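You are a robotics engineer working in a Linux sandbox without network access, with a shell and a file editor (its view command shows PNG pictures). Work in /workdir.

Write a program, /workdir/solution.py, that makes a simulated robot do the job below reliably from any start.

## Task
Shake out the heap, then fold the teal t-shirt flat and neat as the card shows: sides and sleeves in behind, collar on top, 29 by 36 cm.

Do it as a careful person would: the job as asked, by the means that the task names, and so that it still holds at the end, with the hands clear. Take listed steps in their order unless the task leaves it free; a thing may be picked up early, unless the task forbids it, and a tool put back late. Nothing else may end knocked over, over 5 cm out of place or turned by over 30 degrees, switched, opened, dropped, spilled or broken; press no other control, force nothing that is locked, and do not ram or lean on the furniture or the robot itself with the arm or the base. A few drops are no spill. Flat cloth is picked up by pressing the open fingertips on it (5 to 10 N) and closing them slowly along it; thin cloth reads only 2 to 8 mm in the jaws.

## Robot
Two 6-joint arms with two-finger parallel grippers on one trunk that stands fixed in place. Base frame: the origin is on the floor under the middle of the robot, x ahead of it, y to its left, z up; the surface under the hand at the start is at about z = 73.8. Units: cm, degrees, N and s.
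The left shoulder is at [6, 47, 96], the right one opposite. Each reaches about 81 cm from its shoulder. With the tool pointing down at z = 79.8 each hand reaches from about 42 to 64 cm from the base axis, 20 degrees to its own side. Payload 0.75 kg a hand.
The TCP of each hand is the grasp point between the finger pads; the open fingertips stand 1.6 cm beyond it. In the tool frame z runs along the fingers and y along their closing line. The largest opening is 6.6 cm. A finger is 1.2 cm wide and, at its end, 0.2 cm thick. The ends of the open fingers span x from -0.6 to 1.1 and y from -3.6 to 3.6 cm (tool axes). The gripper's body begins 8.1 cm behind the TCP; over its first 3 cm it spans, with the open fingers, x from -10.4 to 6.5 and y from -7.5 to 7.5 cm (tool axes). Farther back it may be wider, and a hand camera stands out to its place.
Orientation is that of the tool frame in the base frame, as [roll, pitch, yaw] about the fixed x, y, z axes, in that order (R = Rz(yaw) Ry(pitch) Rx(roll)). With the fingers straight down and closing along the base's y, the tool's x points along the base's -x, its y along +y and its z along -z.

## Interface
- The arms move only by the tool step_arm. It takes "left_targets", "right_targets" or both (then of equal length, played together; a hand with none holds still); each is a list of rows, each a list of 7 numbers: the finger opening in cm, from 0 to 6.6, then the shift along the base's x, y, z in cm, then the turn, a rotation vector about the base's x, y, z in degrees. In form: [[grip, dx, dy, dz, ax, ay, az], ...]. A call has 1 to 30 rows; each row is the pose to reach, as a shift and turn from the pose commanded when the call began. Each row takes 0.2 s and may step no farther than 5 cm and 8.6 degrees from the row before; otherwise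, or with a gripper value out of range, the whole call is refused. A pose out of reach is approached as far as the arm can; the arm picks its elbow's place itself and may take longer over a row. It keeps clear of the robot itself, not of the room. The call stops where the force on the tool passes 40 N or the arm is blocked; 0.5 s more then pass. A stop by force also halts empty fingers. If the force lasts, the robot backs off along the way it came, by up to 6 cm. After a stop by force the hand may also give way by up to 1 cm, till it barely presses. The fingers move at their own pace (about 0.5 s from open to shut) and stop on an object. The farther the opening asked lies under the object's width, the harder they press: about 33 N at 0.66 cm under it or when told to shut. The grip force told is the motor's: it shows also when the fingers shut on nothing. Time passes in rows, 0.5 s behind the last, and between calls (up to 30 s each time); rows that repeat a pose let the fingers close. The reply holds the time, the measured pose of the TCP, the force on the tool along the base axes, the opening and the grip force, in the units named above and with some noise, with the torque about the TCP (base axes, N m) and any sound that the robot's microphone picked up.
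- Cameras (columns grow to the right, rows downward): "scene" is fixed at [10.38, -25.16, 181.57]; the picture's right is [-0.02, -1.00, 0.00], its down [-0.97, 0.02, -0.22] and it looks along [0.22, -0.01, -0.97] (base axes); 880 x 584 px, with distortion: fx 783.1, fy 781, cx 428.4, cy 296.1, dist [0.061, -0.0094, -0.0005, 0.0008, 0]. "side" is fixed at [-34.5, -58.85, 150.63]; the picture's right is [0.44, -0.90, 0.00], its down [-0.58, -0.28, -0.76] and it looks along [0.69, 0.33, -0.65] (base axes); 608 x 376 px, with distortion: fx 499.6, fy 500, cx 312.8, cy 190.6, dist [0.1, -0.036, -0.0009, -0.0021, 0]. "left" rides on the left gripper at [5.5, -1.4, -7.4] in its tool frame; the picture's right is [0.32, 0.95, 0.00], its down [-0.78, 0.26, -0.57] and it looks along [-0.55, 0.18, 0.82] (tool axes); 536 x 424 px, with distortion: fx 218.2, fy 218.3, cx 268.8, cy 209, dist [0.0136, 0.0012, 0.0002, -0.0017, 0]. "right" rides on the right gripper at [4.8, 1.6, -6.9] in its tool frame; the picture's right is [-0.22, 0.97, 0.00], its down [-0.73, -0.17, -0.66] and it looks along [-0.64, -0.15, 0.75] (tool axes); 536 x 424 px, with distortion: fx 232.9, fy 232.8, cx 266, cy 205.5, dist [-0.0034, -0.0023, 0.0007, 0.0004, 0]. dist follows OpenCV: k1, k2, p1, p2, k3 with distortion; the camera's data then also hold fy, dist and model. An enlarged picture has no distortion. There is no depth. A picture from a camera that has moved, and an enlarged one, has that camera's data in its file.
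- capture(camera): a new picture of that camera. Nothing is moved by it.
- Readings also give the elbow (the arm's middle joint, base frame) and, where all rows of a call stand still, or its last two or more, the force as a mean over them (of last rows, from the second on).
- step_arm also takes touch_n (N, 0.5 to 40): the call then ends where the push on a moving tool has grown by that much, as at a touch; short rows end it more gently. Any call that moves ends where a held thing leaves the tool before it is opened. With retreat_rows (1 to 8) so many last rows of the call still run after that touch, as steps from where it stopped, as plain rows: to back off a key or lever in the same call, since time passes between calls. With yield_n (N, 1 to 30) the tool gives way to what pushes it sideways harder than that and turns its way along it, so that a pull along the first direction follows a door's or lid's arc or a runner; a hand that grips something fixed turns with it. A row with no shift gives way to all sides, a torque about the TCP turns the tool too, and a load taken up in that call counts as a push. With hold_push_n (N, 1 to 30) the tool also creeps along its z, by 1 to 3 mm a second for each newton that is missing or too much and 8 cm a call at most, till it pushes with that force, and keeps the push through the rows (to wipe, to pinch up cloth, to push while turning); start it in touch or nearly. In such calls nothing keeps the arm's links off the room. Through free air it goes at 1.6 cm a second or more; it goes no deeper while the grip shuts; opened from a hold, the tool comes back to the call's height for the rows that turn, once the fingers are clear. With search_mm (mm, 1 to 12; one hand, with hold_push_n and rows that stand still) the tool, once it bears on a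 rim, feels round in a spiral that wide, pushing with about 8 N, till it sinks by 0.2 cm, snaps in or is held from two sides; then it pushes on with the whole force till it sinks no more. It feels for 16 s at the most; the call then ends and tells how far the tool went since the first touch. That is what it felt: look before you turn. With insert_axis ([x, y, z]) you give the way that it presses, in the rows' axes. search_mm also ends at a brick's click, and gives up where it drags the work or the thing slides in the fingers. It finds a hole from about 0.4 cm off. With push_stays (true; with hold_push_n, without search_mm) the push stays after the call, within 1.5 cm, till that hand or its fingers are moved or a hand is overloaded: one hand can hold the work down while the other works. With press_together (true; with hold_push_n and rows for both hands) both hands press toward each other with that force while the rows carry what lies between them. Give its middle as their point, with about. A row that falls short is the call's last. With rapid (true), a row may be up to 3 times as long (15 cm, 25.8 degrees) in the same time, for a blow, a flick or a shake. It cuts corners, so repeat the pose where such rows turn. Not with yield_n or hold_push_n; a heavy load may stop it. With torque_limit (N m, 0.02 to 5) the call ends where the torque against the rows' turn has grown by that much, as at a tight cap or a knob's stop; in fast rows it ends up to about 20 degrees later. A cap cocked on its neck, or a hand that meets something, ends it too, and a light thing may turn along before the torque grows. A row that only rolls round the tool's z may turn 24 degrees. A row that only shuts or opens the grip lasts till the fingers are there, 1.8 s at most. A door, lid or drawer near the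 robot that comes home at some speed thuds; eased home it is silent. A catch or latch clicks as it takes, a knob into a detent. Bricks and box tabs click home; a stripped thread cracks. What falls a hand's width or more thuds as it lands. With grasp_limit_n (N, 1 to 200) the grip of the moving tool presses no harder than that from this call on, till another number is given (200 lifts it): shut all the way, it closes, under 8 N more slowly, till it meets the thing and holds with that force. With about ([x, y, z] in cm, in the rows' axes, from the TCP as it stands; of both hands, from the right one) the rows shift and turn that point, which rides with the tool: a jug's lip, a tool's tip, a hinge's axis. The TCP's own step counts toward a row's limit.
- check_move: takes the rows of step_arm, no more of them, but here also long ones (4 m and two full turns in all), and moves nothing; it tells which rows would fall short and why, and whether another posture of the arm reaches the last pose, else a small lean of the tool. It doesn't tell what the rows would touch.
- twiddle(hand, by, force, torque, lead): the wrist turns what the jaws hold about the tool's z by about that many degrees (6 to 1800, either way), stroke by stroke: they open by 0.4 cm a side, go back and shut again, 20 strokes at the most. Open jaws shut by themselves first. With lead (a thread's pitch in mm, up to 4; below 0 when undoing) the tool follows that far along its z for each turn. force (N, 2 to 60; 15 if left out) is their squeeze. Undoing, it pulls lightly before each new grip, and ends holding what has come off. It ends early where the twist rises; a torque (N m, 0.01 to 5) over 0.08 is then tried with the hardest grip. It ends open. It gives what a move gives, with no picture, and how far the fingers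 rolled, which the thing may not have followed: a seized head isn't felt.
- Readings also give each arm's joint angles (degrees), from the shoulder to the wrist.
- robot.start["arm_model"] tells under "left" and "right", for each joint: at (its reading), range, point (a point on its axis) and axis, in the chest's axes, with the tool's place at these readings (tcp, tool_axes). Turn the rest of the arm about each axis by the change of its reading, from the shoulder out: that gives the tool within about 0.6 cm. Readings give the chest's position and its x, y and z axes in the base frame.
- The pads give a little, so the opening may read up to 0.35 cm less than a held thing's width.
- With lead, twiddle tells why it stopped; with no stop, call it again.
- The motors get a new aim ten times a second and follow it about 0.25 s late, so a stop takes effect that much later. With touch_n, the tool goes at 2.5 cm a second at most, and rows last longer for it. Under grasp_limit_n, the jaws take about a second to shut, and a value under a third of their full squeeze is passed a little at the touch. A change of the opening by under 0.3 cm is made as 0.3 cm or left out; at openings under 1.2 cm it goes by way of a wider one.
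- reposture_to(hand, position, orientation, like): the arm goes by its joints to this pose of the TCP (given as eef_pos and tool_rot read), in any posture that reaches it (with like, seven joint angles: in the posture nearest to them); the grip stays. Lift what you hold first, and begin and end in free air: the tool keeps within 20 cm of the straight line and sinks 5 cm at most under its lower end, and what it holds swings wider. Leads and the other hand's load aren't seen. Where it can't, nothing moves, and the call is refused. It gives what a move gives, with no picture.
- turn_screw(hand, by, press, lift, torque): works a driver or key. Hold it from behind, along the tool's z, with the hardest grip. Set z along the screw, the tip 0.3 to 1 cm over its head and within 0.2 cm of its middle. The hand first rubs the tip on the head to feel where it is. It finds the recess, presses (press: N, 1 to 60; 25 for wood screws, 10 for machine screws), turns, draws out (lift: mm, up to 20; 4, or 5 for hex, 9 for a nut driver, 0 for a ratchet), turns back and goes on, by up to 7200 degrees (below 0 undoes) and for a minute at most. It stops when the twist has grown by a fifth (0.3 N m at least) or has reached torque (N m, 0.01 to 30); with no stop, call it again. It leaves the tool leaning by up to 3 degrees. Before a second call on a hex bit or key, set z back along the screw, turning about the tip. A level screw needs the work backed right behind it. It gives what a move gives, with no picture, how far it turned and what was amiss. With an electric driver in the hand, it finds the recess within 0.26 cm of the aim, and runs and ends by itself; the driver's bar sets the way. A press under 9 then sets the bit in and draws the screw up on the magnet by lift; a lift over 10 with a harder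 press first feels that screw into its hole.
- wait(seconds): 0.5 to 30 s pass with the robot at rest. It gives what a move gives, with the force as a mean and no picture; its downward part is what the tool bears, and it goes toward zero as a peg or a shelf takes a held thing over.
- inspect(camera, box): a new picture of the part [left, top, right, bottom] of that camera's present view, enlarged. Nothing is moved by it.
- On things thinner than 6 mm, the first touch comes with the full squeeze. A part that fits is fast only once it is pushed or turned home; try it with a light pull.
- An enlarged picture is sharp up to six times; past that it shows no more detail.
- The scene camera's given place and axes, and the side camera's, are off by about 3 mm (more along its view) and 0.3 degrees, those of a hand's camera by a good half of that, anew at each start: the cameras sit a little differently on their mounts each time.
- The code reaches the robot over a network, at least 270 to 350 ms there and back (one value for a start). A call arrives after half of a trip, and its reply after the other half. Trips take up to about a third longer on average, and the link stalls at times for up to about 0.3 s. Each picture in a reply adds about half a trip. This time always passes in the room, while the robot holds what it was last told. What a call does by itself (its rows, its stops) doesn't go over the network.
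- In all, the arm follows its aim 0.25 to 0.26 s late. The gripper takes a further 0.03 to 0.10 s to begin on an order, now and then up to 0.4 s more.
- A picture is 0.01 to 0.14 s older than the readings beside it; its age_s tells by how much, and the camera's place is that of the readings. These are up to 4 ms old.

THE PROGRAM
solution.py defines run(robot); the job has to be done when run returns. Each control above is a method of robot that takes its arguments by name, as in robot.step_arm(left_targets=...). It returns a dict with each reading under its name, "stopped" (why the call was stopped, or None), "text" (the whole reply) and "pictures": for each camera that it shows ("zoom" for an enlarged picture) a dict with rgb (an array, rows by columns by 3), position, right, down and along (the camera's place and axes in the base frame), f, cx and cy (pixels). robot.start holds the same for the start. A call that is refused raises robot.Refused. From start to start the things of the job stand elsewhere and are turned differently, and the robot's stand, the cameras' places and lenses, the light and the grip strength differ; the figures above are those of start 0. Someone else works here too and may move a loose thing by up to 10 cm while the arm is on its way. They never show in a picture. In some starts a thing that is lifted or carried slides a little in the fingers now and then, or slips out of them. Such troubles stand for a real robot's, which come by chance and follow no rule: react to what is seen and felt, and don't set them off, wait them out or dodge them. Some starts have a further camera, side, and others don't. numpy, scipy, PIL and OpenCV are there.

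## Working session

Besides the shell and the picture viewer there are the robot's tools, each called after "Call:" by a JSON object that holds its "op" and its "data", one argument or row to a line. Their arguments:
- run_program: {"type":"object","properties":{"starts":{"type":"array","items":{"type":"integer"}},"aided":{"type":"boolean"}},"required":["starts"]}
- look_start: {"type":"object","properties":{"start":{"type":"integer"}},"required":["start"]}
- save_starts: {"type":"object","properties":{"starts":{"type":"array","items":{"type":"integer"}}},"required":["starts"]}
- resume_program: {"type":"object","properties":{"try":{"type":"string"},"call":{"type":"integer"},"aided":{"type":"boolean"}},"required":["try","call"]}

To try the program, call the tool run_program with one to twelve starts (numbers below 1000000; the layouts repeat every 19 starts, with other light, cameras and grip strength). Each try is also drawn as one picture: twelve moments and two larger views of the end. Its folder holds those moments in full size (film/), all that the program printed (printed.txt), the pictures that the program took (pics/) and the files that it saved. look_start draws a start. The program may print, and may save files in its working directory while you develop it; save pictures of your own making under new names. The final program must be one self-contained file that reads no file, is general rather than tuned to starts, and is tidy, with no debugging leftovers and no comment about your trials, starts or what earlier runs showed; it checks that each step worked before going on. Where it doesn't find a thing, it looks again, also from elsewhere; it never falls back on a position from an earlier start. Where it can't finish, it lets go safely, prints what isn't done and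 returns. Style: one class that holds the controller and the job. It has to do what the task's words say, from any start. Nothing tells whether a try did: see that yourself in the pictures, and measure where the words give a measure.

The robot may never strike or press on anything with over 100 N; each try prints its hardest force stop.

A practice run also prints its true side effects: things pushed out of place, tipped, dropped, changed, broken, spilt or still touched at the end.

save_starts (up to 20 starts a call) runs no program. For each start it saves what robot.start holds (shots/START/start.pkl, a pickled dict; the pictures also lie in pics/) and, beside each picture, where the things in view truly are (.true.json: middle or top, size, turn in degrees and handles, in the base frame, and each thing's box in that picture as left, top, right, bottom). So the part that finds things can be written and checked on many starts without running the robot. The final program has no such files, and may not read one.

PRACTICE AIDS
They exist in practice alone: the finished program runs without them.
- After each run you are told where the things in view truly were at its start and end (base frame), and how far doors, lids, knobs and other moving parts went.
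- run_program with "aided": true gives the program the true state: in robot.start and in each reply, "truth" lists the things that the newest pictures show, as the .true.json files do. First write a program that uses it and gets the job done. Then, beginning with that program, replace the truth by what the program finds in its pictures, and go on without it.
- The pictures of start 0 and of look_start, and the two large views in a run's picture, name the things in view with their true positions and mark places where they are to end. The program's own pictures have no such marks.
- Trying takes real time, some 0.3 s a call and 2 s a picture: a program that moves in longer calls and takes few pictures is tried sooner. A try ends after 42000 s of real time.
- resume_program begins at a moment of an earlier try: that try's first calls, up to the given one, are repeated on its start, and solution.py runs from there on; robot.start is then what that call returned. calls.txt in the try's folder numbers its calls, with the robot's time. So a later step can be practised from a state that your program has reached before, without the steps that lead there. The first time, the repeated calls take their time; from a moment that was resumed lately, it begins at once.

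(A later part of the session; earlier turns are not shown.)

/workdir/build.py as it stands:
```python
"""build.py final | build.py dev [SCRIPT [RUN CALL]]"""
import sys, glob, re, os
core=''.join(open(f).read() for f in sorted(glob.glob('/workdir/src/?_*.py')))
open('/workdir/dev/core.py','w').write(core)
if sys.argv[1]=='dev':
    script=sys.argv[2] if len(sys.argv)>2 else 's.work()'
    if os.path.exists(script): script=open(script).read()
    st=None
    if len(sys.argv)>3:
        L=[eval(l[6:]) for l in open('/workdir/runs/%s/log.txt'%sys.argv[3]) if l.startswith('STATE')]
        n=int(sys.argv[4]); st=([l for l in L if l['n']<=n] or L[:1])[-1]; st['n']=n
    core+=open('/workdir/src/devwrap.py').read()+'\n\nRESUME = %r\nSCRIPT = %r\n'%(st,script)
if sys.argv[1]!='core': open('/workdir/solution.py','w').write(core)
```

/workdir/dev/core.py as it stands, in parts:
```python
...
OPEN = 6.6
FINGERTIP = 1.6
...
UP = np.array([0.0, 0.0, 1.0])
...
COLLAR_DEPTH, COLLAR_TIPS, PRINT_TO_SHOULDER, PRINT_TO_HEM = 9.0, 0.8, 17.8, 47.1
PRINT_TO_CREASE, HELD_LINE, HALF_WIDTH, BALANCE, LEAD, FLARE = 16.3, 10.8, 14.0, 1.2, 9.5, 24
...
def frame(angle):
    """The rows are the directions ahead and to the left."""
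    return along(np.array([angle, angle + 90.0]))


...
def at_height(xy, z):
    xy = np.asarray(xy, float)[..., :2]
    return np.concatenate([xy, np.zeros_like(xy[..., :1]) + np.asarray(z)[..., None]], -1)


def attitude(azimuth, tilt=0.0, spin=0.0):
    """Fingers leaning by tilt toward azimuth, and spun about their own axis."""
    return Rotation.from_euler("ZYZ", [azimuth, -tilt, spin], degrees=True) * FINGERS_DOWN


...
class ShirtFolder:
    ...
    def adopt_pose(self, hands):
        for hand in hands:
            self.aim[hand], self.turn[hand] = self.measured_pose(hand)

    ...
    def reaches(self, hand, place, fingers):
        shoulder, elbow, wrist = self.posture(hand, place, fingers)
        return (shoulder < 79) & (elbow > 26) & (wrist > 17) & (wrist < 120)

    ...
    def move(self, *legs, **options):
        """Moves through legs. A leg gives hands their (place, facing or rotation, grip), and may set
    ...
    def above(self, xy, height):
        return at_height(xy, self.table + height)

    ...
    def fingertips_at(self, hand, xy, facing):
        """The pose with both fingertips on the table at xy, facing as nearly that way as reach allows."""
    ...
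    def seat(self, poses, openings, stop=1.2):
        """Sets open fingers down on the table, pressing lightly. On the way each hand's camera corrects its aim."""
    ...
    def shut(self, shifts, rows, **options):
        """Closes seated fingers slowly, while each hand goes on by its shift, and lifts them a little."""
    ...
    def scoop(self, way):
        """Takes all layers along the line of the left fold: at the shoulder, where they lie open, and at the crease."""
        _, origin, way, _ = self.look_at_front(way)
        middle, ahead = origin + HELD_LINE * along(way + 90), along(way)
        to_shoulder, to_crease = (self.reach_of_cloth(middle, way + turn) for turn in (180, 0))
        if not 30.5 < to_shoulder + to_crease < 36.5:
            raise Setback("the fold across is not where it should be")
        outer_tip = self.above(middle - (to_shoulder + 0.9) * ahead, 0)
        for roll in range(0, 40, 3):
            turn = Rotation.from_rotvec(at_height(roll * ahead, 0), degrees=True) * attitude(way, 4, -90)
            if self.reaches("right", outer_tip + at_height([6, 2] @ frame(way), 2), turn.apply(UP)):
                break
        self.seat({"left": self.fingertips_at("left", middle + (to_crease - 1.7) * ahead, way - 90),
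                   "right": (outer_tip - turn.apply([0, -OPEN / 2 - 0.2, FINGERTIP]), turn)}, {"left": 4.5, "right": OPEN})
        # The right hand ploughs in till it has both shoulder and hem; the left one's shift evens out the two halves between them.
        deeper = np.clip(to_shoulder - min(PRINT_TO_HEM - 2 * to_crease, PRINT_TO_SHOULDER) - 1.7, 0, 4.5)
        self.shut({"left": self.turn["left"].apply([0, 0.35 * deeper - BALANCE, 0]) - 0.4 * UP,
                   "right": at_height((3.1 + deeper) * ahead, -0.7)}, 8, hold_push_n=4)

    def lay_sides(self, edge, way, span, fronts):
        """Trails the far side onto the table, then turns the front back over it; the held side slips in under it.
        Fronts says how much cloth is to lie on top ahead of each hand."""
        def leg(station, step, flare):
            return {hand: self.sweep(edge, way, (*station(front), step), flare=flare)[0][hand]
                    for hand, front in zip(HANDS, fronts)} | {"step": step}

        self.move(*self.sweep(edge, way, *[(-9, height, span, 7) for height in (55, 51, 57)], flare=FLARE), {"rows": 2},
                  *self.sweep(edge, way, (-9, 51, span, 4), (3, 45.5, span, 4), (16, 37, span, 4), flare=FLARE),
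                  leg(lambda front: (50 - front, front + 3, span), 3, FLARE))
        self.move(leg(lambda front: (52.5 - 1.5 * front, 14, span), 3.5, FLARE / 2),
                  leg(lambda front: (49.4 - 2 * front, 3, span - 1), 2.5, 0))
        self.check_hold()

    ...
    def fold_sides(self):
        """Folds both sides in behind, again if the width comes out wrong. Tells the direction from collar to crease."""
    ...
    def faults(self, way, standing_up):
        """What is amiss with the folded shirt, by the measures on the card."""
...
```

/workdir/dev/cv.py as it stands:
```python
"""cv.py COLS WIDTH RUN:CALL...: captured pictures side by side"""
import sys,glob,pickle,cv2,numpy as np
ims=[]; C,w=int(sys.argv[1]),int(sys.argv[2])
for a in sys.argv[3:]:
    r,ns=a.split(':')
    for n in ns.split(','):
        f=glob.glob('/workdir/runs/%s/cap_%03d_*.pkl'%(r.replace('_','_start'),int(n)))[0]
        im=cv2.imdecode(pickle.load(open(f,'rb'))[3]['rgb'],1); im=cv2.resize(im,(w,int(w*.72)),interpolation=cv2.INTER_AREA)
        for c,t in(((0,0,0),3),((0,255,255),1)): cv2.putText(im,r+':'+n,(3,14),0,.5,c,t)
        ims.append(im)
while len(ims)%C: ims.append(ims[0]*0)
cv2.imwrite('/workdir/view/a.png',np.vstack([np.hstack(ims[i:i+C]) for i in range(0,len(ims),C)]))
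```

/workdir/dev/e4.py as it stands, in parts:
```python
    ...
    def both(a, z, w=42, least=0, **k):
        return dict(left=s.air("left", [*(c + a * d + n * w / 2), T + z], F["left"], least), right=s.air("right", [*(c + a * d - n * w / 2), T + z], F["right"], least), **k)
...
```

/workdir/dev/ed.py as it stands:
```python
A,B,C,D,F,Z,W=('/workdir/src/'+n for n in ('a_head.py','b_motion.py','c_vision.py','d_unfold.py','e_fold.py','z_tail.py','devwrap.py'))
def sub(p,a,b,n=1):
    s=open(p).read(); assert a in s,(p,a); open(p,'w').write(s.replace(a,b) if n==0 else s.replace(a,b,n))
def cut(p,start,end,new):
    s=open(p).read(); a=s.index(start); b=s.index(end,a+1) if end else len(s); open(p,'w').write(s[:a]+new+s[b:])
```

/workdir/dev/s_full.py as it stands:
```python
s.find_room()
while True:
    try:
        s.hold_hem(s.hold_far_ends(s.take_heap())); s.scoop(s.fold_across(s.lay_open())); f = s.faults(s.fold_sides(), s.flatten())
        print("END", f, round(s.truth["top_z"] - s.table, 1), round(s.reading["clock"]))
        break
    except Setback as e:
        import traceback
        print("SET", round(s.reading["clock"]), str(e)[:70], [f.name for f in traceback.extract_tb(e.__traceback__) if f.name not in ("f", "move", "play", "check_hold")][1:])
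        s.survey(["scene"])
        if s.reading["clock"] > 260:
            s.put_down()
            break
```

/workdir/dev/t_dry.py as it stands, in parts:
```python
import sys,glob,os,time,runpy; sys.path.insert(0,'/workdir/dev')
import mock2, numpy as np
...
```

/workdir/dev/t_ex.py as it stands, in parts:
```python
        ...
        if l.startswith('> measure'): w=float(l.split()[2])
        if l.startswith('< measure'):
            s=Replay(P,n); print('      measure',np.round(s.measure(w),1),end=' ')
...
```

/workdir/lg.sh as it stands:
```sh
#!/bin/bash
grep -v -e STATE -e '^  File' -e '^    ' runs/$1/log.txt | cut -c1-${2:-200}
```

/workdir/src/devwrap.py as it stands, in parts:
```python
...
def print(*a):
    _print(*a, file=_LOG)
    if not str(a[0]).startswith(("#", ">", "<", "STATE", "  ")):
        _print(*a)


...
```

View /workdir/view/a.png

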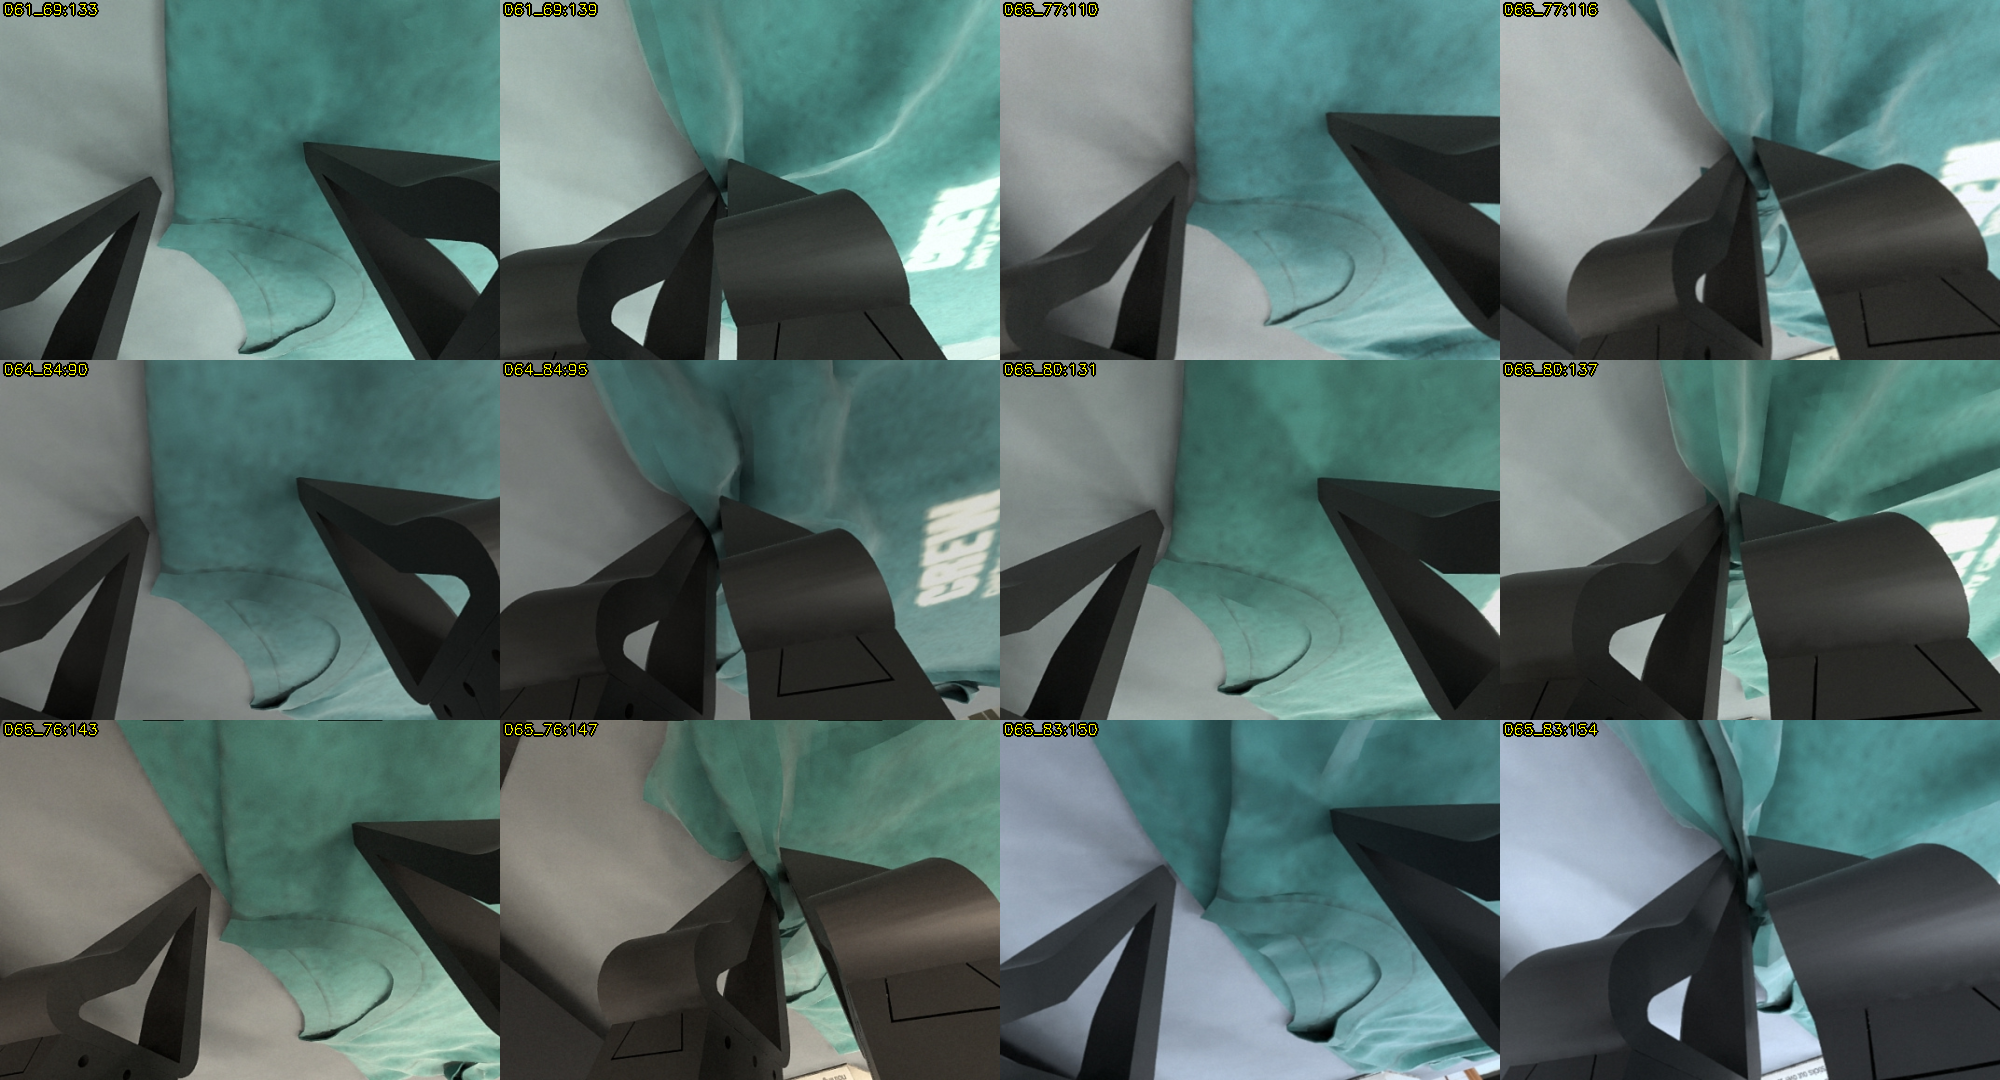

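```bash
cd /workdir; for r in runs/057_* runs/058_* runs/060_*; do echo -n "${r##*/} "; awk '/^> scoop/{f=1} f&&/GRIP|X hang|^< measure|^END/{print "   " substr($0,1,150)}' $r/log.txt | tr -s ' ' | tr '\n' ';' | sed 's/< measure/M/; s/| sleeve[^;]*;/;/g' | cut -c1-330; echo; done; awk '/^> fold_across/{f=1} f{print} /^END/{f=0}' runs/064_start84/log.txt | grep -v -e STATE -e TRUTH | cut -c1-200
```

```text
057_start52  GRIP 1.2 [[-0.4, -0.3, -0.4], [4.8, 1.6, -0.7]] [0.37, 0.44]; X hang 28.7 L -0.7 27.4 -1.5 | hems -5.5 6.4 -36.7 , -2.6 1.2 -10.9 ; M [29.47, 37.26, -0.47, 0.73]; END [] 4.0 296;

057_start53  GRIP 1.2 [[-0.5, -0.7, -0.4], [3.9, 1.5, -0.7]] [0.23, 0.47]; X hang 28.6 L -1.0 27.2 -1.6 | hems 1.2 -6.2 -32.0 , -2.3 -3.8 -13.9 ; M [28.03, 35.94, -2.9, 0.63]; END ['its collar is 2.9 cm off the middle', 'a part stands up'] 4.5 363;

057_start54 
057_start55  GRIP 1.2 [[-0.6, -0.3, -0.4], [4.4, 1.5, -0.7]] [0.35, 0.39]; X hang 28.3 L -0.3 27.4 -0.8 | hems 4.8 -4.0 -34.9 , -1.7 -3.9 -9.4 ; M [28.96, 34.05, -0.34, 0.29]; END [] 3.5 239; GRIP 1.2 [[-1.1, -0.5, -0.4], [2.9, 1.0, -0.7]] [0.37, 0.39]; X hang 28.5 L -0.2 27.1 -0.8 | hems -5.0 4.6 -31.8 , -1.1 1.9 -13.4 ;

057_start56  GRIP 1.2 [[-0.7, -0.9, -0.4], [3.1, 1.3, -0.7]] [0.42, 0.49]; X hang 30.0 L -0.3 28.4 -1.6 | hems 2.7 -5.3 -31.8 , -2.1 -2.3 -13.3 ; M [28.17, 34.89, -0.99, 0.34]; END [] 5.1 351;

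057_start57  GRIP 1.2 [[-0.4, -0.5, -0.4], [4.4, 1.5, -0.7]] [0.2, 0.51]; X hang 29.6 L -0.2 28.6 -1.8 | hems 2.6 -7.4 -28.3 , -0.8 -3.9 -10.8 ; M [27.12, 36.75, -2.21, 0.82]; END ['its collar is 2.2 cm off the middle'] 3.6 380;

057_start58  GRIP 1.2 [[-0.8, -0.4, -0.4], [3.7, 1.8, -0.7]] [0.35, 0.35]; X hang 28.3 L -0.5 27.1 -0.6 | hems -4.2 -8.4 -26.0 , -3.2 0.8 -17.6 ; M [30.22, 37.11, 0.75, 0.73]; END [] 3.8 308;

057_start59 
057_start60  GRIP 1.2 [[-0.7, -0.9, -0.4], [3.1, 1.1, -0.7]] [0.35, 0.38]; X hang 29.2 L -0.3 27.9 -1.8 | hems 0.2 -6.2 -32.0 , -2.4 -2.6 -13.2 ; M [28.22, 34.74, -0.53, 0.4]; END [] 3.6 326;

057_start61  GRIP 1.2 [[-0.5, -0.4, -0.4], [4.4, 1.5, -0.7]] [0.41, 0.39]; X hang 29.4 L -0.4 27.8 -1.1 | hems -4.5 3.7 -31.1 , -3.8 3.5 -13.7 ; M [27.57, 36.82, -2.35, 0.54]; END ['its collar is 2.3 cm off the middle', 'a part stands up'] 5.2 345;

057_start62  GRIP 1.2 [[-0.4, -0.3, -0.4], [4.9, 1.6, -0.7]] [0.24, 0.43]; X hang 29.9 L -0.7 27.7 -0.8 | hems -8.4 5.7 -26.5 , -2.1 4.0 -16.8 ; M [27.97, 37.18, -2.06, 1.26]; END ['its collar is 2.1 cm off the middle'] 5.9 299;

057_start63  GRIP 1.2 [[-0.9, -0.8, -0.4], [2.6, 1.7, -0.7]] [0.29, 0.59]; X hang 28.6 L -0.5 26.5 -0.6 | hems 4.0 -5.3 -29.7 , -2.5 -2.2 -16.0 ; M [29.1, 35.4, -5.59, 1.11]; END ['its collar is 5.6 cm off the middle', 'a part stands up'] 5.9 380;

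058_start49  GRIP 1.2 [[-0.7, -1.0, -0.4], [2.9, 1.0, -0.7]] [0.34, 0.35]; X hang 28.5 L -0.2 26.9 -1.4 | hems -4.1 3.8 -29.3 , -0.6 3.5 -15.4 ; M [28.87, 34.76, -0.74, 0.41]; END ['its collar is crumpled'] 4.0 345;

060_start49  GRIP 1.2 [[-0.6, -0.9, -0.4], [3.3, 1.3, -0.7]] [0.35, 0.38]; X hang 29.3 L -0.1 27.6 -1.9 | hems 2.3 -4.6 -28.8 , -1.9 -2.1 -14.6 ; M [29.31, 33.66, -0.15, 0.34]; END ['it is 33.7 cm long'] 3.9 343;

> fold_across {'left': [[60.86, 16.32], -80.5], 'right': [[70.06, -26.45], 99.5]}
> pinch {'left': [[60.86, 16.32], -80.5], 'right': [[70.06, -26.45], 99.5]} 4.6
#69 step_arm 2/3134 t=154.8 | l [60.5 17.5 79.0] e[-0.2 0.3 -0.4] F[-0.3 -0.3 0.4] w4.59 g0 | r [68.8 -27.1 78.7] e[-0.5 -0.2 -0.7] F[1.6 0.7 0.9] w4.62 g0
#70 left 1/3134
< offset_seen [0.8, -0.6]
#71 right 1/3135
< offset_seen [-0.4, 0.6]
#72 step_arm 6/3141 t=157.6 | l [61.4 17.1 76.2] e[-0.2 0.5 -0.3] F[-4.5 1.6 4.5] w4.59 g1 | r [68.4 -26.8 75.6] e[-0.5 -0.4 -0.9] F[-0.6 0.1 1.5] w4.62 g0
#73 step_arm 24/3166 t=160.1 | l [61.8 16.4 76.2] e[0.3 -0.1 0.1] F[-2.2 1.1 5.7] w4.59 g0 | r [69.6 -26.1 75.0] e[0.7 0.3 -0.6] F[-4.9 -1.3 5.4] w4.62 g1
#74 step_arm 54/3220 t=165.6 | l [61.9 16.1 76.1] e[0.1 -0.3 -0.1] F[-1.9 0.6 5.9] w0.40 g4 | r [69.7 -25.6 75.0] e[0.0 0.5 0.1] F[1.4 0.7 6.4] w0.22 g33
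#75 step_arm 15/3235 t=167.1 | l [61.2 16.4 78.8] e[-0.6 0.2 -2.3] F[5.5 -2.0 -2.2] w0.37 g4 | r [69.0 -25.9 77.5] e[-0.6 -0.3 -2.5] F[4.9 1.1 -2.9] w0.22 g33
#76 step_arm 14/3250 t=168.7 | l [61.1 16.5 78.7] e[-0.8 0.4 -2.5] F[0.2 -1.1 -1.7] w0.34 g15
#77 step_arm 11/3260 t=169.7 | l [61.0 16.5 78.6] e[-0.8 0.4 -2.5] F[0.3 0.0 -1.3] w0.28 g33
< note_hold [[65.77, -4.75], 10.56, 42.47]
#78 step_arm 40/3300 t=174.6 | l [53.8 16.5 120.1] e[0.2 -0.2 -0.8] F[-3.3 2.0 -4.1] w0.28 g33 | r [62.8 -28.9 119.5] e[0.6 0.2 -1.4] F[0.4 0.0 -0.6] w0.22 g33
< best_place [[68.0, -3.0], 12.0]
#79 step_arm 56/3357 t=181.1 | l [63.1 17.8 76.3] e[-0.4 -0.2 -0.2] F[-4.9 1.8 4.6] w0.28 g33 | r [72.2 -24.5 76.3] e[-0.2 -0.4 -0.2] F[-0.6 -0.7 1.1] w0.22 g33
#80 step_arm 26/3382 t=185.5 | l [48.7 44.1 116.6] e[0.7 0.1 -1.3] F[-0.1 -0.1 -1.6] w6.57 g0 | r [48.2 -52.5 117.3] e[0.2 -0.5 -0.6] F[-1.8 1.1 -2.5] w6.60 g0
< fold_across 12.0
> scoop 12.0
#81 scene 1/3384
#82 left 1/3384
#83 right 1/3385
< find_print [[52.95, -7.36], 15.0]
> find_collar [52.95, -7.36] 15.0
< find_collar [[37.47, -11.38], np.True_]
#84 step_arm 4/3389 t=192.5 | l [64.1 7.7 78.9] e[-0.2 0.2 -0.3] F[1.0 0.1 1.0] w4.50 g0 | r [35.1 -1.3 80.0] e[0.1 -0.4 0.1] F[0.0 0.2 0.2] w6.60 g0
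#85 left 1/3390
< offset_seen [1.4, 0.2]
#86 right 1/3391
< offset_seen [1.4, -1.0]
#87 step_arm 7/3398 t=195.3 | l [65.3 8.0 75.9] e[-0.4 0.2 -0.4] F[-5.4 2.8 4.2] w4.50 g0 | r [36.4 -2.3 76.9] e[0.0 -0.4 -0.0] F[-0.7 -0.2 0.2] w6.60 g0
#88 step_arm 23/3421 t=197.8 | l [66.1 7.5 75.8] e[0.4 -0.3 -0.1] F[-4.7 1.8 4.6] w4.50 g0 | r [36.4 -2.0 75.5] e[-0.0 -0.1 -1.4] F[-4.2 -6.8 11.4] w6.60 g0
  LEFT
#89 left 5/3426
#90 right 6/3432
#91 step_arm 36/3468 t=201.9 | l [65.9 7.2 75.7] e[-0.2 -0.3 0.1] F[-5.4 3.1 4.9] w1.55 g0 | r [42.6 0.4 75.4] e[-0.3 0.7 0.4] F[-4.5 -4.7 7.4] w1.52 g1 !! left hand out of reach, approached as far as
#92 step_arm 26/3494 t=203.9 | l [65.9 7.3 75.7] e[-0.2 -0.2 0.0] F[-4.8 2.3 7.1] w0.37 g33 | r [42.5 0.4 75.4] e[-0.3 0.6 0.4] F[0.5 3.1 7.0] w0.65 g8 !! left hand out of reach, approached as far as 
#93 step_arm 24/3518 t=205.9 | l [65.5 7.9 77.4] e[-0.4 0.6 -3.3] F[6.2 -4.2 -1.7] w0.37 g33 | r [42.4 -0.5 78.3] e[-0.1 -0.8 -2.1] F[1.9 1.9 -1.5] w0.37 g33
#94 left 5/3523
#95 right 7/3530
  GRIP 1.2 [[0.0, 0.0, -0.4], [6.5, 1.7, -0.7]] [0.37, 0.37]
> fold_sides
< note_hold [[54.22, 3.85], -73.36, 24.37]
#96 step_arm 35/3564 t=209.9 | l [68.1 7.7 104.9] e[0.6 -0.2 -4.0] F[0.9 -0.9 -2.2] w0.37 g33 | r [42.0 -0.3 106.9] e[1.1 -0.2 -2.0] F[0.5 0.9 -2.1] w0.37 g33
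< best_place [[36.0, -11.0], -2.0]
> lay_sides [27.6 24.1]
#97 step_arm 34/3599 t=212.8 | l [28.2 2.8 127.4] e[0.7 -0.5 -1.5] F[0.8 -2.3 0.8] w0.34 g33 | r [27.4 -24.3 129.0] e[0.8 0.3 0.1] F[1.6 2.6 2.0] w0.37 g32
#98 left 5/3603
  X hang 27.9 L -0.1 27.1 -1.6 | hems -4.3 5.3 -31.9 , -1.7 5.3 -16.2 | sleeve 5.3 5.9 -45.9
#99 right 6/3609
#100 step_arm 53/3662 t=218.8 | l [59.1 2.5 103.1] e[0.3 0.4 -1.4] F[-2.3 2.0 -0.8] w0.34 g33 | r [61.6 -26.0 100.8] e[0.2 -0.2 -0.2] F[-3.3 -1.0 -1.5] w0.37 g33
#101 step_arm 48/3710 t=222.7 | l [32.1 3.5 76.6] e[1.4 0.9 -0.3] F[3.6 -2.4 7.5] w0.34 g33 | r [37.0 -25.0 76.7] e[0.3 -0.6 -0.2] F[1.5 1.8 -0.2] w0.37 g33
  SNAP
#102 scene 7/3717 !! 2.20 times; it has an f, cx and cy of its own
#103 side 10/3727 !! 3.77 times; it has an f, cx and cy of its own
> excess_ahead
#104 scene 9/3737
< find_print [[43.55, -8.36], 104.1]
< excess_ahead [-2.36, -1.96]
#105 step_arm 30/3767 t=226.3 | l [45.0 3.4 96.1] e[0.5 0.8 -2.8] F[1.1 -0.8 -2.2] w0.34 g33 | r [43.8 -25.5 97.8] e[0.3 -0.3 -1.1] F[1.2 1.5 -1.0] w0.37 g33
> lay_sides [29.6 25.8]
#106 step_arm 51/3818 t=231.9 | l [57.2 2.6 105.1] e[0.3 0.4 -1.4] F[-4.9 2.6 -1.4] w0.34 g33 | r [60.2 -26.0 102.5] e[0.5 -0.2 -0.1] F[2.4 0.3 0.5] w0.37 g33
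#107 step_arm 44/3862 t=236.0 | l [28.1 3.6 76.6] e[1.5 0.8 -0.3] F[3.5 -2.3 9.2] w0.34 g33 | r [33.7 -24.9 76.9] e[0.3 -0.5 0.0] F[1.5 2.1 -0.8] w0.37 g33
  SNAP
#108 scene 7/3868 !! 2.20 times; it has an f, cx and cy of its own
#109 side 8/3877 !! 3.77 times; it has an f, cx and cy of its own
> excess_ahead
#110 scene 9/3886
< find_print [[39.73, -8.34], 102.45]
< excess_ahead [-0.48, 0.62]
#111 step_arm 37/3923 t=242.7 | l [48.6 44.6 117.3] e[0.6 0.6 -0.6] F[-3.9 -1.1 -1.6] w6.60 g0 | r [48.6 -52.5 118.2] e[0.6 -0.5 0.3] F[-2.2 1.5 -0.8] w6.57 g0
< fold_sides 88.0
> flatten
#112 scene 1/3924
#113 left 1/3925
#114 right 1/3926
> relief
#115 scene 1/3927
#116 scene 1/3928 !! 2.71 times; it has an f, cx and cy of its own
#117 step_arm 1/3930 t=248.2 | l [26.0 14.5 117.3] e[0.5 0.7 -0.6] F[-0.6 1.2 -2.1] w6.60 g0
#118 left 1/3931
#119 left 1/3931 !! 2.19 times; it has an f, cx and cy of its own
< relief ['.', '.']
> pat . .
#120 step_arm 43/3977 t=258.2 | l [44.6 8.8 76.4] e[0.6 0.4 0.7] F[-3.4 4.1 16.1] w3.53 g0
#121 step_arm 72/4048 t=265.1 | l [46.8 7.1 79.6] e[0.4 0.6 -0.5] F[0.6 0.1 1.4] w3.53 g0
#122 step_arm 80/4128 t=272.3 | l [42.6 4.1 88.6] e[0.3 0.7 -2.2] F[3.4 -5.2 -1.1] w3.53 g0
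#123 step_arm 2/4130 t=275.0 | l [48.3 44.6 117.0] e[0.3 0.6 -0.9] F[-3.4 0.0 -2.6] w6.57 g0
#124 step_arm 1/4131 t=276.6 | r [48.5 -52.5 118.2] e[0.5 -0.5 0.3] F[-0.4 -0.3 0.0] w6.57 g0
#125 scene 1/4132
#126 left 1/4133
#127 right 1/4134
> relief
#128 scene 1/4136
#129 scene 1/4136 !! 2.68 times; it has an f, cx and cy of its own
#130 step_arm 2/4138 t=282.0 | l [25.8 14.7 117.1] e[0.4 0.5 -0.8] F[-1.0 2.6 -2.4] w6.57 g0
#131 left 1/4139
#132 left 1/4139 !! 2.20 times; it has an f, cx and cy of its own
< relief ['.', '.']
#133 step_arm 2/4144 t=286.8 | l [48.5 44.8 117.2] e[0.5 0.8 -0.7] F[-2.1 0.0 -1.7] w6.57 g0
< flatten 1.3
> faults 88.0 1.3
#134 scene 1/4144
#135 left 1/4145
#136 right 1/4146
< find_print [[38.48, -6.84], 102.0]
> find_collar [38.48, -6.84] 102.0
< find_collar [[41.44, -22.75], np.True_]
> measure [41.44, -22.75] 100.53
< measure [[32.24, 32.57], [3.13, 4.55], [13.29, 13.48], [15.55, 15.66]]
< faults []
END [] 4.1 287
```

```bash
cd /workdir; cp -r src src_065; cat > /tmp/e.py <<'EOF'
import sys; sys.path.insert(0,'/workdir/dev')
from ed import *
cut(F,"        outer_tip = self.above(middle","    def lay_sides",'''        # The hem lies under the shoulder, short of its edge: the outer finger slides in till the inner one can come down on both.
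        deeper = np.clip(to_shoulder - min(PRINT_TO_HEM - 2 * to_crease, PRINT_TO_SHOULDER) - 2.4, 0, 4.5)
        start, outer_tip = self.above(middle - (to_shoulder + 0.9) * ahead, 0), [0, -OPEN / 2 - 0.2, FINGERTIP]
        for roll in range(0, 40, 3):
            leaning, upright = (Rotation.from_rotvec(at_height(roll * ahead, 0), degrees=True) * attitude(way, 4 + lean, -90)
                                for lean in (min(9 * deeper, 18), 0))
            if self.reaches("right", start + at_height([6, 2] @ frame(way), 2), upright.apply(UP)):
                break
        self.seat({"left": self.fingertips_at("left", middle + (to_crease - 1.7) * ahead, way - 90),
                   "right": (start - leaning.apply(outer_tip), leaning)}, {"left": 4.5, "right": OPEN})
        goal = self.aim["right"] + self.turn["right"].apply(outer_tip) + at_height(deeper * ahead, 0)
        self.move(*({"right": (goal - turn.apply(outer_tip), turn), "step": 0.7} for turn in (leaning, upright)), {"rows": 2}, hold_push_n=5)
        self.adopt_pose(["right"])
        # The left hand's shift evens out the two halves between the hands.
        self.shut({"left": self.turn["left"].apply([0, -BALANCE, 0]) - 0.4 * UP, "right": at_height(3.1 * ahead, -0.7)}, 8, hold_push_n=4)

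''')
EOF
python3 /tmp/e.py; cat > dev/s_a.py <<'EOF'
s.scoop(12.0); f = s.faults(s.fold_sides(), None)
print("END", f, round(s.truth["top_z"] - s.table, 1), round(s.reading["clock"]))
EOF
python3 build.py dev dev/s_full.py; cd dev; cat t_dry.py | head -70; timeout 500 python3 t_dry.py 2>&1 | tail -15
```

```text
import sys,glob,os,time,runpy; sys.path.insert(0,'/workdir/dev')
import mock2, numpy as np
os.makedirs('/tmp/mock',exist_ok=True); os.chdir('/tmp/mock'); os.system('rm -f *')
G=runpy.run_path('/workdir/solution.py'); globals().update({k:v for k,v in G.items() if k[0]!='_' and k!='print'})
ROOMS={63:((44,-2.8),(36,-30,63)),1:((47,-2),(53.6,-35,35)),13:((40,-.5),(44.3,-44.4,35)),15:((37,0),(32.3,-45,45)),5:((49,.5),(43.6,-36.9,44)),9:((46,-1),(31.8,-36.9,68.6)),35:((43,1.5),(56.8,-40,26)),0:((39,2),(47,-46,40))}
for k,(edge,card) in ROOMS.items():
    class T(Dev):
        def best_place(s,*a):
            s.bp=super().best_place(*a); out.append((s.bp[0].tolist(),float(s.bp[1]))); return s.bp
        def survey(s,*a,**k): s.shirt=s.known=s.lettering=np.ones(MAP_SHAPE,bool)
        def rim_spot(s,hand,xy,d=0): return xy-[0,2]
        def offset_seen(s,hand,xy): return np.zeros(2)
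        def find_print(s,way):
            s.k+=1
            return (s.bp[0]+(19 if s.k<2 else -16.5)*along(s.bp[1]),s.bp[1])
        def reach_of_cloth(s,start,way):
            d=abs(wrap(way-s.bp[1])); return 16.5 if d<10 else 17 if d>170 else 24
    out=[]; s=T(mock2.Mock('0')); s.k=0; p0=[18,0]+edge[1]*along(edge[0]-90); s.edges,s.card=[np.append(p0+d,edge[0]-a) for d,a in ((0,0),(67*along(edge[0]),90),(68*along(edge[0]-90),180))],np.array(card); s.map_table(); s.in_view=GRID[...,0]+.2*GRID[...,1]<(56 if k<10 else 99); s.find_collar=lambda o,w:(o-15*along(w),True); s.excess_ahead=lambda:np.array([2,2.])*(-1)**k; s.move(*s.withdraw())
    s.look_closely('right',np.array([40,10.])); s.move(*s.withdraw()); s.look_closely('left',np.array([31,-12.])); s.move(*s.withdraw())
    s.find_tip=lambda h: s.aim[OTHER[h]][:2]-[27,0]; s.inside=lambda t:t; s.picture=lambda n:dict(s.robot.pics['scene'],teal=np.ones((999,999)),**{k:np.array(s.robot.pics['scene'][k]) for k in ('position','right','down','along')})
    s.pinch({'right':(np.array([36,-12.]),45.)})
    for h,L in (('right',45),('left',75),('right',75)): s.dangle(h); out.append((s.aim[h]-[0,0,s.table]).round().tolist()); s.take_lowest(h,L)
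    s.put_down()
    s.take({'left':np.array([70,33.]),'right':np.array([40,-20.])})
    way,_,ends=s.spread(62,55); out.append([e.tolist() for e in ends.values()])
    s.free_tip=lambda *a:0; s.offsets=[np.zeros(2)]; s.let_go(1.,['left']); s.free_sleeve('right',76,ends)
    for h in HANDS: s.hang_out(40,71); s.dangle(h); s.take_lowest(h,75)
    s.spread(60,55)
    s.let_go(1.,['left']); s.take({'left':np.array([40,5.])})
    s.change_hands(); s.spread(58,55); s.let_go(1.,['right']); s.take({'right':np.array([50,-20.])}); s.spread(55,55); s.let_go(1.)
    s.take({h:s.bp[0]+[2,21.5*SIDE[h]]@frame(s.bp[1]) for h in HANDS})
    s.tension=lambda: 10*(norm(s.aim['left']-s.aim['right'])>46)
    s.scoop(s.fold_across(s.lay_open())); s.k+=1; s.fold_sides(); s.pat(s.bp[0]+np.array([[24,15],[24,0],[24,-15],[0,15],[0,-15.]]),np.ones(5)*2)
    print(k,out,round(s.reading['clock']))
63 [[34.0, -9.0, 82.0], [34.0, 9.0, 82.0], [34.0, -9.0, 82.0], ([38.0, -1.0], -12.0), [[70.25, 32.0], [62.25, -38.0]], ([38.0, -1.0], -12.0), ([38.0, -1.0], -12.0), ([38.0, -1.0], -12.0), ([38.0, -1.0], -12.0), ([27.0, -4.0], 6.0), ([66.0, 2.0], 14.0), ([36.0, -5.0], -4.0)] 631
1 [[34.0, -9.0, 82.0], [34.0, 9.0, 82.0], [34.0, -9.0, 82.0], ([37.0, -5.0], -4.0), [[70.25, 32.0], [67.75, -24.0]], ([37.0, -5.0], -4.0), ([37.0, -5.0], -4.0), ([37.0, -5.0], -4.0), ([37.0, -5.0], -4.0), ([26.0, -5.0], 6.0), ([64.0, 1.0], 16.0), ([31.0, -12.0], 4.0)] 636
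13 [[34.0, -9.0, 82.0], [36.0, 7.0, 80.0], [34.0, -9.0, 82.0], ([38.0, -10.0], -6.0), [[69.25, 28.25], [63.5, -40.75]], ([38.0, -10.0], -6.0), ([38.0, -10.0], -6.0), ([38.0, -10.0], -6.0), ([38.0, -10.0], -6.0), ([27.0, -10.0], 8.0), ([65.0, -2.0], 18.0), ([35.0, -10.0], -4.0)] 631
15 [[34.0, -9.0, 82.0], [36.0, 6.0, 79.0], [34.0, -9.0, 82.0], ([39.0, -12.0], -4.0), [[69.25, 28.25], [66.25, -40.0]], ([39.0, -12.0], -4.0), ([39.0, -12.0], -4.0), ([39.0, -12.0], -4.0), ([39.0, -12.0], -4.0), ([27.0, -10.0], 8.0), ([65.0, -3.0], 18.0), ([35.0, -12.0], -2.0)] 632
5 [[34.0, -9.0, 82.0], [34.0, 8.0, 82.0], [34.0, -9.0, 82.0], ([38.0, -7.0], -2.0), [[70.25, 32.0], [70.0, -33.75]], ([38.0, -7.0], -2.0), ([38.0, -7.0], -2.0), ([38.0, -7.0], -2.0), ([38.0, -7.0], -2.0), ([27.0, -9.0], 8.0), ([65.0, -1.0], 16.0), ([34.0, -15.0], 14.0)] 634
9 [[34.0, -9.0, 82.0], [34.0, 9.0, 82.0], [34.0, -9.0, 82.0], ([39.0, -4.0], -6.0), [[70.25, 32.0], [66.0, -36.5]], ([39.0, -4.0], -6.0), ([39.0, -4.0], -6.0), ([39.0, -4.0], -6.0), ([39.0, -4.0], -6.0), ([27.0, -10.0], 8.0), ([65.0, 0.0], 16.0), ([31.0, -12.0], 0.0)] 631
35 [[34.0, -9.0, 82.0], [37.0, 7.0, 79.0], [34.0, -9.0, 82.0], ([40.0, -9.0], -6.0), [[69.75, 30.0], [69.5, -29.25]], ([40.0, -9.0], -6.0), ([40.0, -9.0], -6.0), ([40.0, -9.0], -6.0), ([40.0, -9.0], -6.0), ([27.0, -10.0], 8.0), ([65.0, -3.0], 18.0), ([36.0, -11.0], -2.0)] 635
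0 [[34.0, -9.0, 82.0], [38.0, 5.0, 77.0], [34.0, -9.0, 82.0], ([40.0, -12.0], -6.0), [[69.0, 27.5], [66.5, -41.75]], ([40.0, -12.0], -6.0), ([40.0, -12.0], -6.0), ([40.0, -12.0], -6.0), ([40.0, -12.0], -6.0), ([27.0, -10.0], 8.0), ([65.0, -4.0], 20.0), ([33.0, -17.0], 12.0)] 636
```

```bash
cd /workdir; sed -n 79,83p runs/064_start84/calls.txt | cut -c1-120; python3 build.py dev dev/s_a.py 064_start84 80; tail -c 700 solution.py
```

```text
79 181.1 s step_arm
80 185.5 s step_arm
81 185.9 s capture
82 186.5 s capture
83 187.2 s capture
for f in traceback.extract_tb(e.__traceback__) if f.name != "f"][2:])


RESUME = {'n': 80, 'table': 73.933, 'touches': [74.354, 73.88, 74.11, 73.95], 'offsets': [[0.4, -0.4], [1.2, 0.8], [1.4, -1.2], [0.8, 0.6], [0.4, -0.8]], 'grey': {'scene': [-0.107, -0.012], 'left': [-0.071, -0.026], 'right': [-0.04, -0.02]}, 'camera_skew': {'left': [1.01, -1.188, -0.01], 'right': [2.977, -3.561, -2.152]}, 'edges': [[19.023, -1.097, 43.0], [65.464, 42.21, -47.0], [66.763, -52.292, 223.0]], 'card': [32.5, -37.4, 62.4], 'twist': {'left': 61.434, 'right': -50.766}}
SCRIPT = 's.scoop(12.0); f = s.faults(s.fold_sides(), None)\nprint("END", f, round(s.truth["top_z"] - s.table, 1), round(s.reading["clock"]))\n'
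```

Call:
{"op": "resume_program", "data": {
  "try": "064_start84",
  "call": 80,
  "aided": true
}}

```text
start 84: the program ran to its end; ended at 260 s after 37 calls; force stops 0; side effects: none; picture: runs/066_start84/film.png
truly, at the start (base frame, cm): teal t-shirt middle [36.6, -7.2, 78.3], its own corners (two of the hem, then the upper outer ends) [[29.8, -0.7, 74.3], [38.7, -6.8, 74.1], [21.9, -9.4, 75.1], [36.5, 1.9, 74.1]], the middle of its top edge [41.4, -17.6, 74.4], 12% lying open; folding card middle [32.0, -56.7, 83.8], turned -117.0 degrees
truly, at the end (base frame, cm): teal t-shirt middle [43.1, -10.6, 75.4], its own corners (two of the hem, then the upper outer ends) [[54.4, -21.2, 74.1], [49.2, -22.4, 74.1], [48.9, -12.2, 75.8], [43.9, -15.4, 74.0]], the middle of its top edge [51.4, -25.0, 74.9], 26% lying open; folding card middle [32.0, -56.7, 83.8], turned -117.0 degrees
The shirt's flatness could not be measured.
END ['its collar is crumpled'] 5.3 258
```

```bash
cd /workdir; ./lg.sh 066_start84 210 | grep -v TRUTH; ls runs/066_start84/*.pkl | xargs -n1 basename | tr '\n' ' '
```

```text
> scoop 12.0
#81 scene 1/1
#82 left 1/2
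#83 right 1/3
< find_print [[52.91, -7.42], 15.5]
> find_collar [52.91, -7.42] 15.5
< find_collar [[37.39, -11.44], np.True_]
#84 step_arm 3/6 t=192.4 | l [63.1 7.3 80.2] e[-1.0 -0.1 0.8] F[-1.2 -0.1 0.8] w4.37 g0 | r [34.1 -1.0 81.6] e[-0.1 0.1 0.7] F[0.0 0.3 1.9] w6.60 g0
#85 left 1/7
< offset_seen [1.2, 0.4]
#86 right 1/8
< offset_seen [2.0, -0.6]
#87 step_arm 3/11 t=195.1 | l [64.2 8.1 76.6] e[-1.1 0.2 0.3] F[-3.7 2.3 1.3] w4.37 g0 | r [36.1 -1.8 78.5] e[-0.2 -0.1 0.6] F[-0.9 -0.9 0.9] w6.60 g0
#88 step_arm 14/25 t=197.4 | l [66.1 7.2 75.9] e[0.7 -0.7 -0.7] F[-5.1 3.1 3.1] w4.37 g0 | r [36.6 -1.6 76.4] e[0.4 0.1 -2.1] F[-3.2 -4.1 3.6] w6.60 g0 !! left hand out of reach, approached as far as the arm ca
#89 step_arm 8/33 t=198.5 | l [65.5 7.6 75.8] e[0.1 -0.3 -0.8] F[5.9 -4.0 1.6] w4.37 g0 | r [36.6 -1.5 76.4] e[0.4 0.2 -2.1] F[-3.8 -5.4 5.1] w6.60 g0
#90 step_arm 16/49 t=200.9 | l [66.0 7.3 75.8] e[0.6 -0.5 0.0] F[-4.9 3.2 4.0] w4.40 g0 | r [36.8 -1.4 76.4] e[0.5 0.2 0.0] F[-1.3 -1.9 6.1] w6.60 g0
#91 step_arm 22/71 t=203.8 | r [39.6 -0.6 75.4] e[-0.5 -0.1 -0.0] F[-3.7 -4.8 4.7] w6.60 g0
  LEFT
#92 left 4/75
#93 right 6/80
#94 step_arm 27/108 t=207.7 | l [65.6 6.7 75.8] e[0.3 0.3 0.1] F[-0.1 0.4 5.3] w1.55 g0 | r [42.7 0.6 75.4] e[0.1 0.5 0.4] F[-2.7 -3.5 7.4] w1.58 g0 !! left hand out of reach, approached as far as the arm can: 
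#95 step_arm 17/125 t=209.2 | l [65.3 6.6 75.7] e[0.0 0.2 0.0] F[-5.4 3.5 6.4] w0.31 g33 | r [42.8 0.5 75.5] e[0.2 0.4 0.4] F[-0.1 -0.6 7.7] w0.62 g13 !! left hand out of reach, approached as far as the arm can
#96 step_arm 22/147 t=211.2 | l [64.7 6.8 77.4] e[-0.6 0.2 -3.3] F[5.4 -4.0 -2.3] w0.31 g33 | r [42.5 -0.3 78.0] e[-0.3 -0.9 -2.4] F[2.3 1.7 -1.7] w0.50 g33
#97 left 5/151
#98 right 6/157
  GRIP 1.2 [[-0.7, -1.0, -0.4], [3.0, 0.8, -0.7]] [0.31, 0.5]
> fold_sides
< note_hold [[54.06, 3.56], -74.96, 23.32]
#99 step_arm 28/185 t=215.3 | l [66.5 5.6 104.9] e[-0.5 -1.5 -4.0] F[-1.3 -1.1 -2.1] w0.31 g34 | r [42.3 -0.3 106.5] e[1.2 -0.3 -2.4] F[3.6 1.4 -1.8] w0.50 g33
< best_place [[36.0, -11.0], -2.0]
> lay_sides [27.6 24.1]
#100 step_arm 26/210 t=218.2 | l [27.9 1.5 127.2] e[0.4 -1.2 -1.8] F[1.6 -4.1 3.0] w0.31 g33 | r [27.3 -23.8 128.7] e[0.7 0.3 -0.2] F[1.6 2.2 4.0] w0.50 g33
#101 left 4/214
  X hang 26.8 L -0.3 25.3 -1.5 | hems -1.7 -5.6 -27.9 , -1.3 -2.0 -11.7 | sleeve 8.7 1.7 -42.3
#102 right 5/219
#103 step_arm 41/261 t=224.2 | l [58.3 0.9 103.0] e[-0.6 -0.7 -1.6] F[-3.7 1.6 -2.3] w0.31 g33 | r [61.2 -25.1 100.6] e[-0.2 0.3 -0.5] F[-4.9 -0.3 -2.2] w0.50 g33
#104 step_arm 36/297 t=228.1 | l [31.5 1.9 76.7] e[0.9 -0.2 -0.2] F[4.7 -5.5 6.6] w0.31 g33 | r [36.6 -23.9 76.6] e[-0.2 0.0 -0.3] F[0.8 2.9 -0.5] w0.50 g33
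> excess_ahead
#105 scene 5/302
< find_print [[43.2, -9.5], 108.17]
< excess_ahead [-4.92, 0.58]
#106 step_arm 22/324 t=230.6 | l [44.1 1.8 96.4] e[-0.4 -0.4 -2.5] F[0.2 -1.0 -1.5] w0.31 g34 | r [43.5 -24.5 97.9] e[-0.0 0.1 -1.0] F[-0.6 2.5 -1.7] w0.50 g33
> lay_sides [30.6 23.6]
#107 step_arm 48/371 t=236.3 | l [55.3 0.8 106.3] e[-0.6 -1.0 -1.3] F[2.5 -1.8 -0.9] w0.31 g33 | r [61.5 -24.4 100.6] e[-0.4 0.9 0.0] F[0.7 2.6 0.3] w0.50 g33
#108 step_arm 49/420 t=240.4 | l [26.0 1.9 76.8] e[1.4 -0.4 -0.2] F[7.2 -9.9 3.1] w0.34 g33 | r [36.8 -23.1 76.6] e[-0.9 0.9 -0.3] F[-1.4 8.7 0.3] w0.50 g33
> excess_ahead
#109 scene 7/427
< find_print [[39.13, -7.69], 119.94]
< excess_ahead [0.38, 1.68]
#110 step_arm 29/456 t=243.0 | l [44.2 1.8 98.0] e[-0.3 -0.4 -0.9] F[-3.9 2.7 -1.3] w0.31 g33 | r [43.4 -24.6 97.8] e[-0.1 0.1 -1.1] F[-0.5 1.6 -2.2] w0.50 g33
> lay_sides [30.3 22.2]
#111 step_arm 59/514 t=249.0 | l [55.6 0.7 106.2] e[-0.6 -1.0 -1.0] F[0.8 -2.2 -0.3] w0.28 g33 | r [62.8 -24.2 98.7] e[-0.5 1.1 -0.4] F[-5.4 0.6 -0.3] w0.50 g33
#112 step_arm 53/568 t=253.1 | l [26.9 1.9 76.8] e[1.6 -0.4 -0.2] F[8.4 -10.1 3.9] w0.37 g33 | r [39.4 -22.6 76.6] e[-1.2 1.5 -0.4] F[-2.4 8.9 0.7] w0.50 g32
> excess_ahead
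#113 scene 7/574
< find_print [[39.96, -8.32], 110.1]
< excess_ahead [2.4, 0.5]
#114 step_arm 36/610 t=258.4 | l [48.1 43.7 117.2] e[0.1 -0.3 -0.8] F[-3.1 0.0 -2.4] w6.60 g0 | r [48.4 -52.2 118.1] e[0.4 -0.2 0.2] F[-3.1 1.0 -3.0] w6.60 g0
< fold_sides 88.0
> faults 88.0 None
#115 scene 1/611
#116 left 1/612
#117 right 1/613
< find_print [[41.6, -10.15], 117.5]
> find_collar [41.6, -10.15] 117.5
< find_collar [[48.02, -24.23], np.False_]
> measure [48.02, -24.23] 114.5
< measure [[30.74, 30.9], [2.49, 3.79], [12.59, 12.99], [16.07, 16.36]]
The shirt's flatness could not be measured.
< faults ['its collar is crumpled']
END ['its collar is crumpled'] 5.3 258
cap_081_scene.pkl cap_082_left.pkl cap_083_right.pkl cap_085_left.pkl cap_086_right.pkl cap_092_left.pkl cap_093_right.pkl cap_097_left.pkl cap_098_right.pkl cap_101_left.pkl cap_102_right.pkl cap_105_scene.pkl cap_109_scene.pkl cap_113_scene.pkl cap_115_scene.pkl cap_116_left.pkl cap_117_right.pkl 
```

```bash
cd /workdir; python3 dev/cv.py 4 500 066_84:81,92,93,97,98,101,102,105,109,113,115 064_84:104
```

```text
(no output)
```

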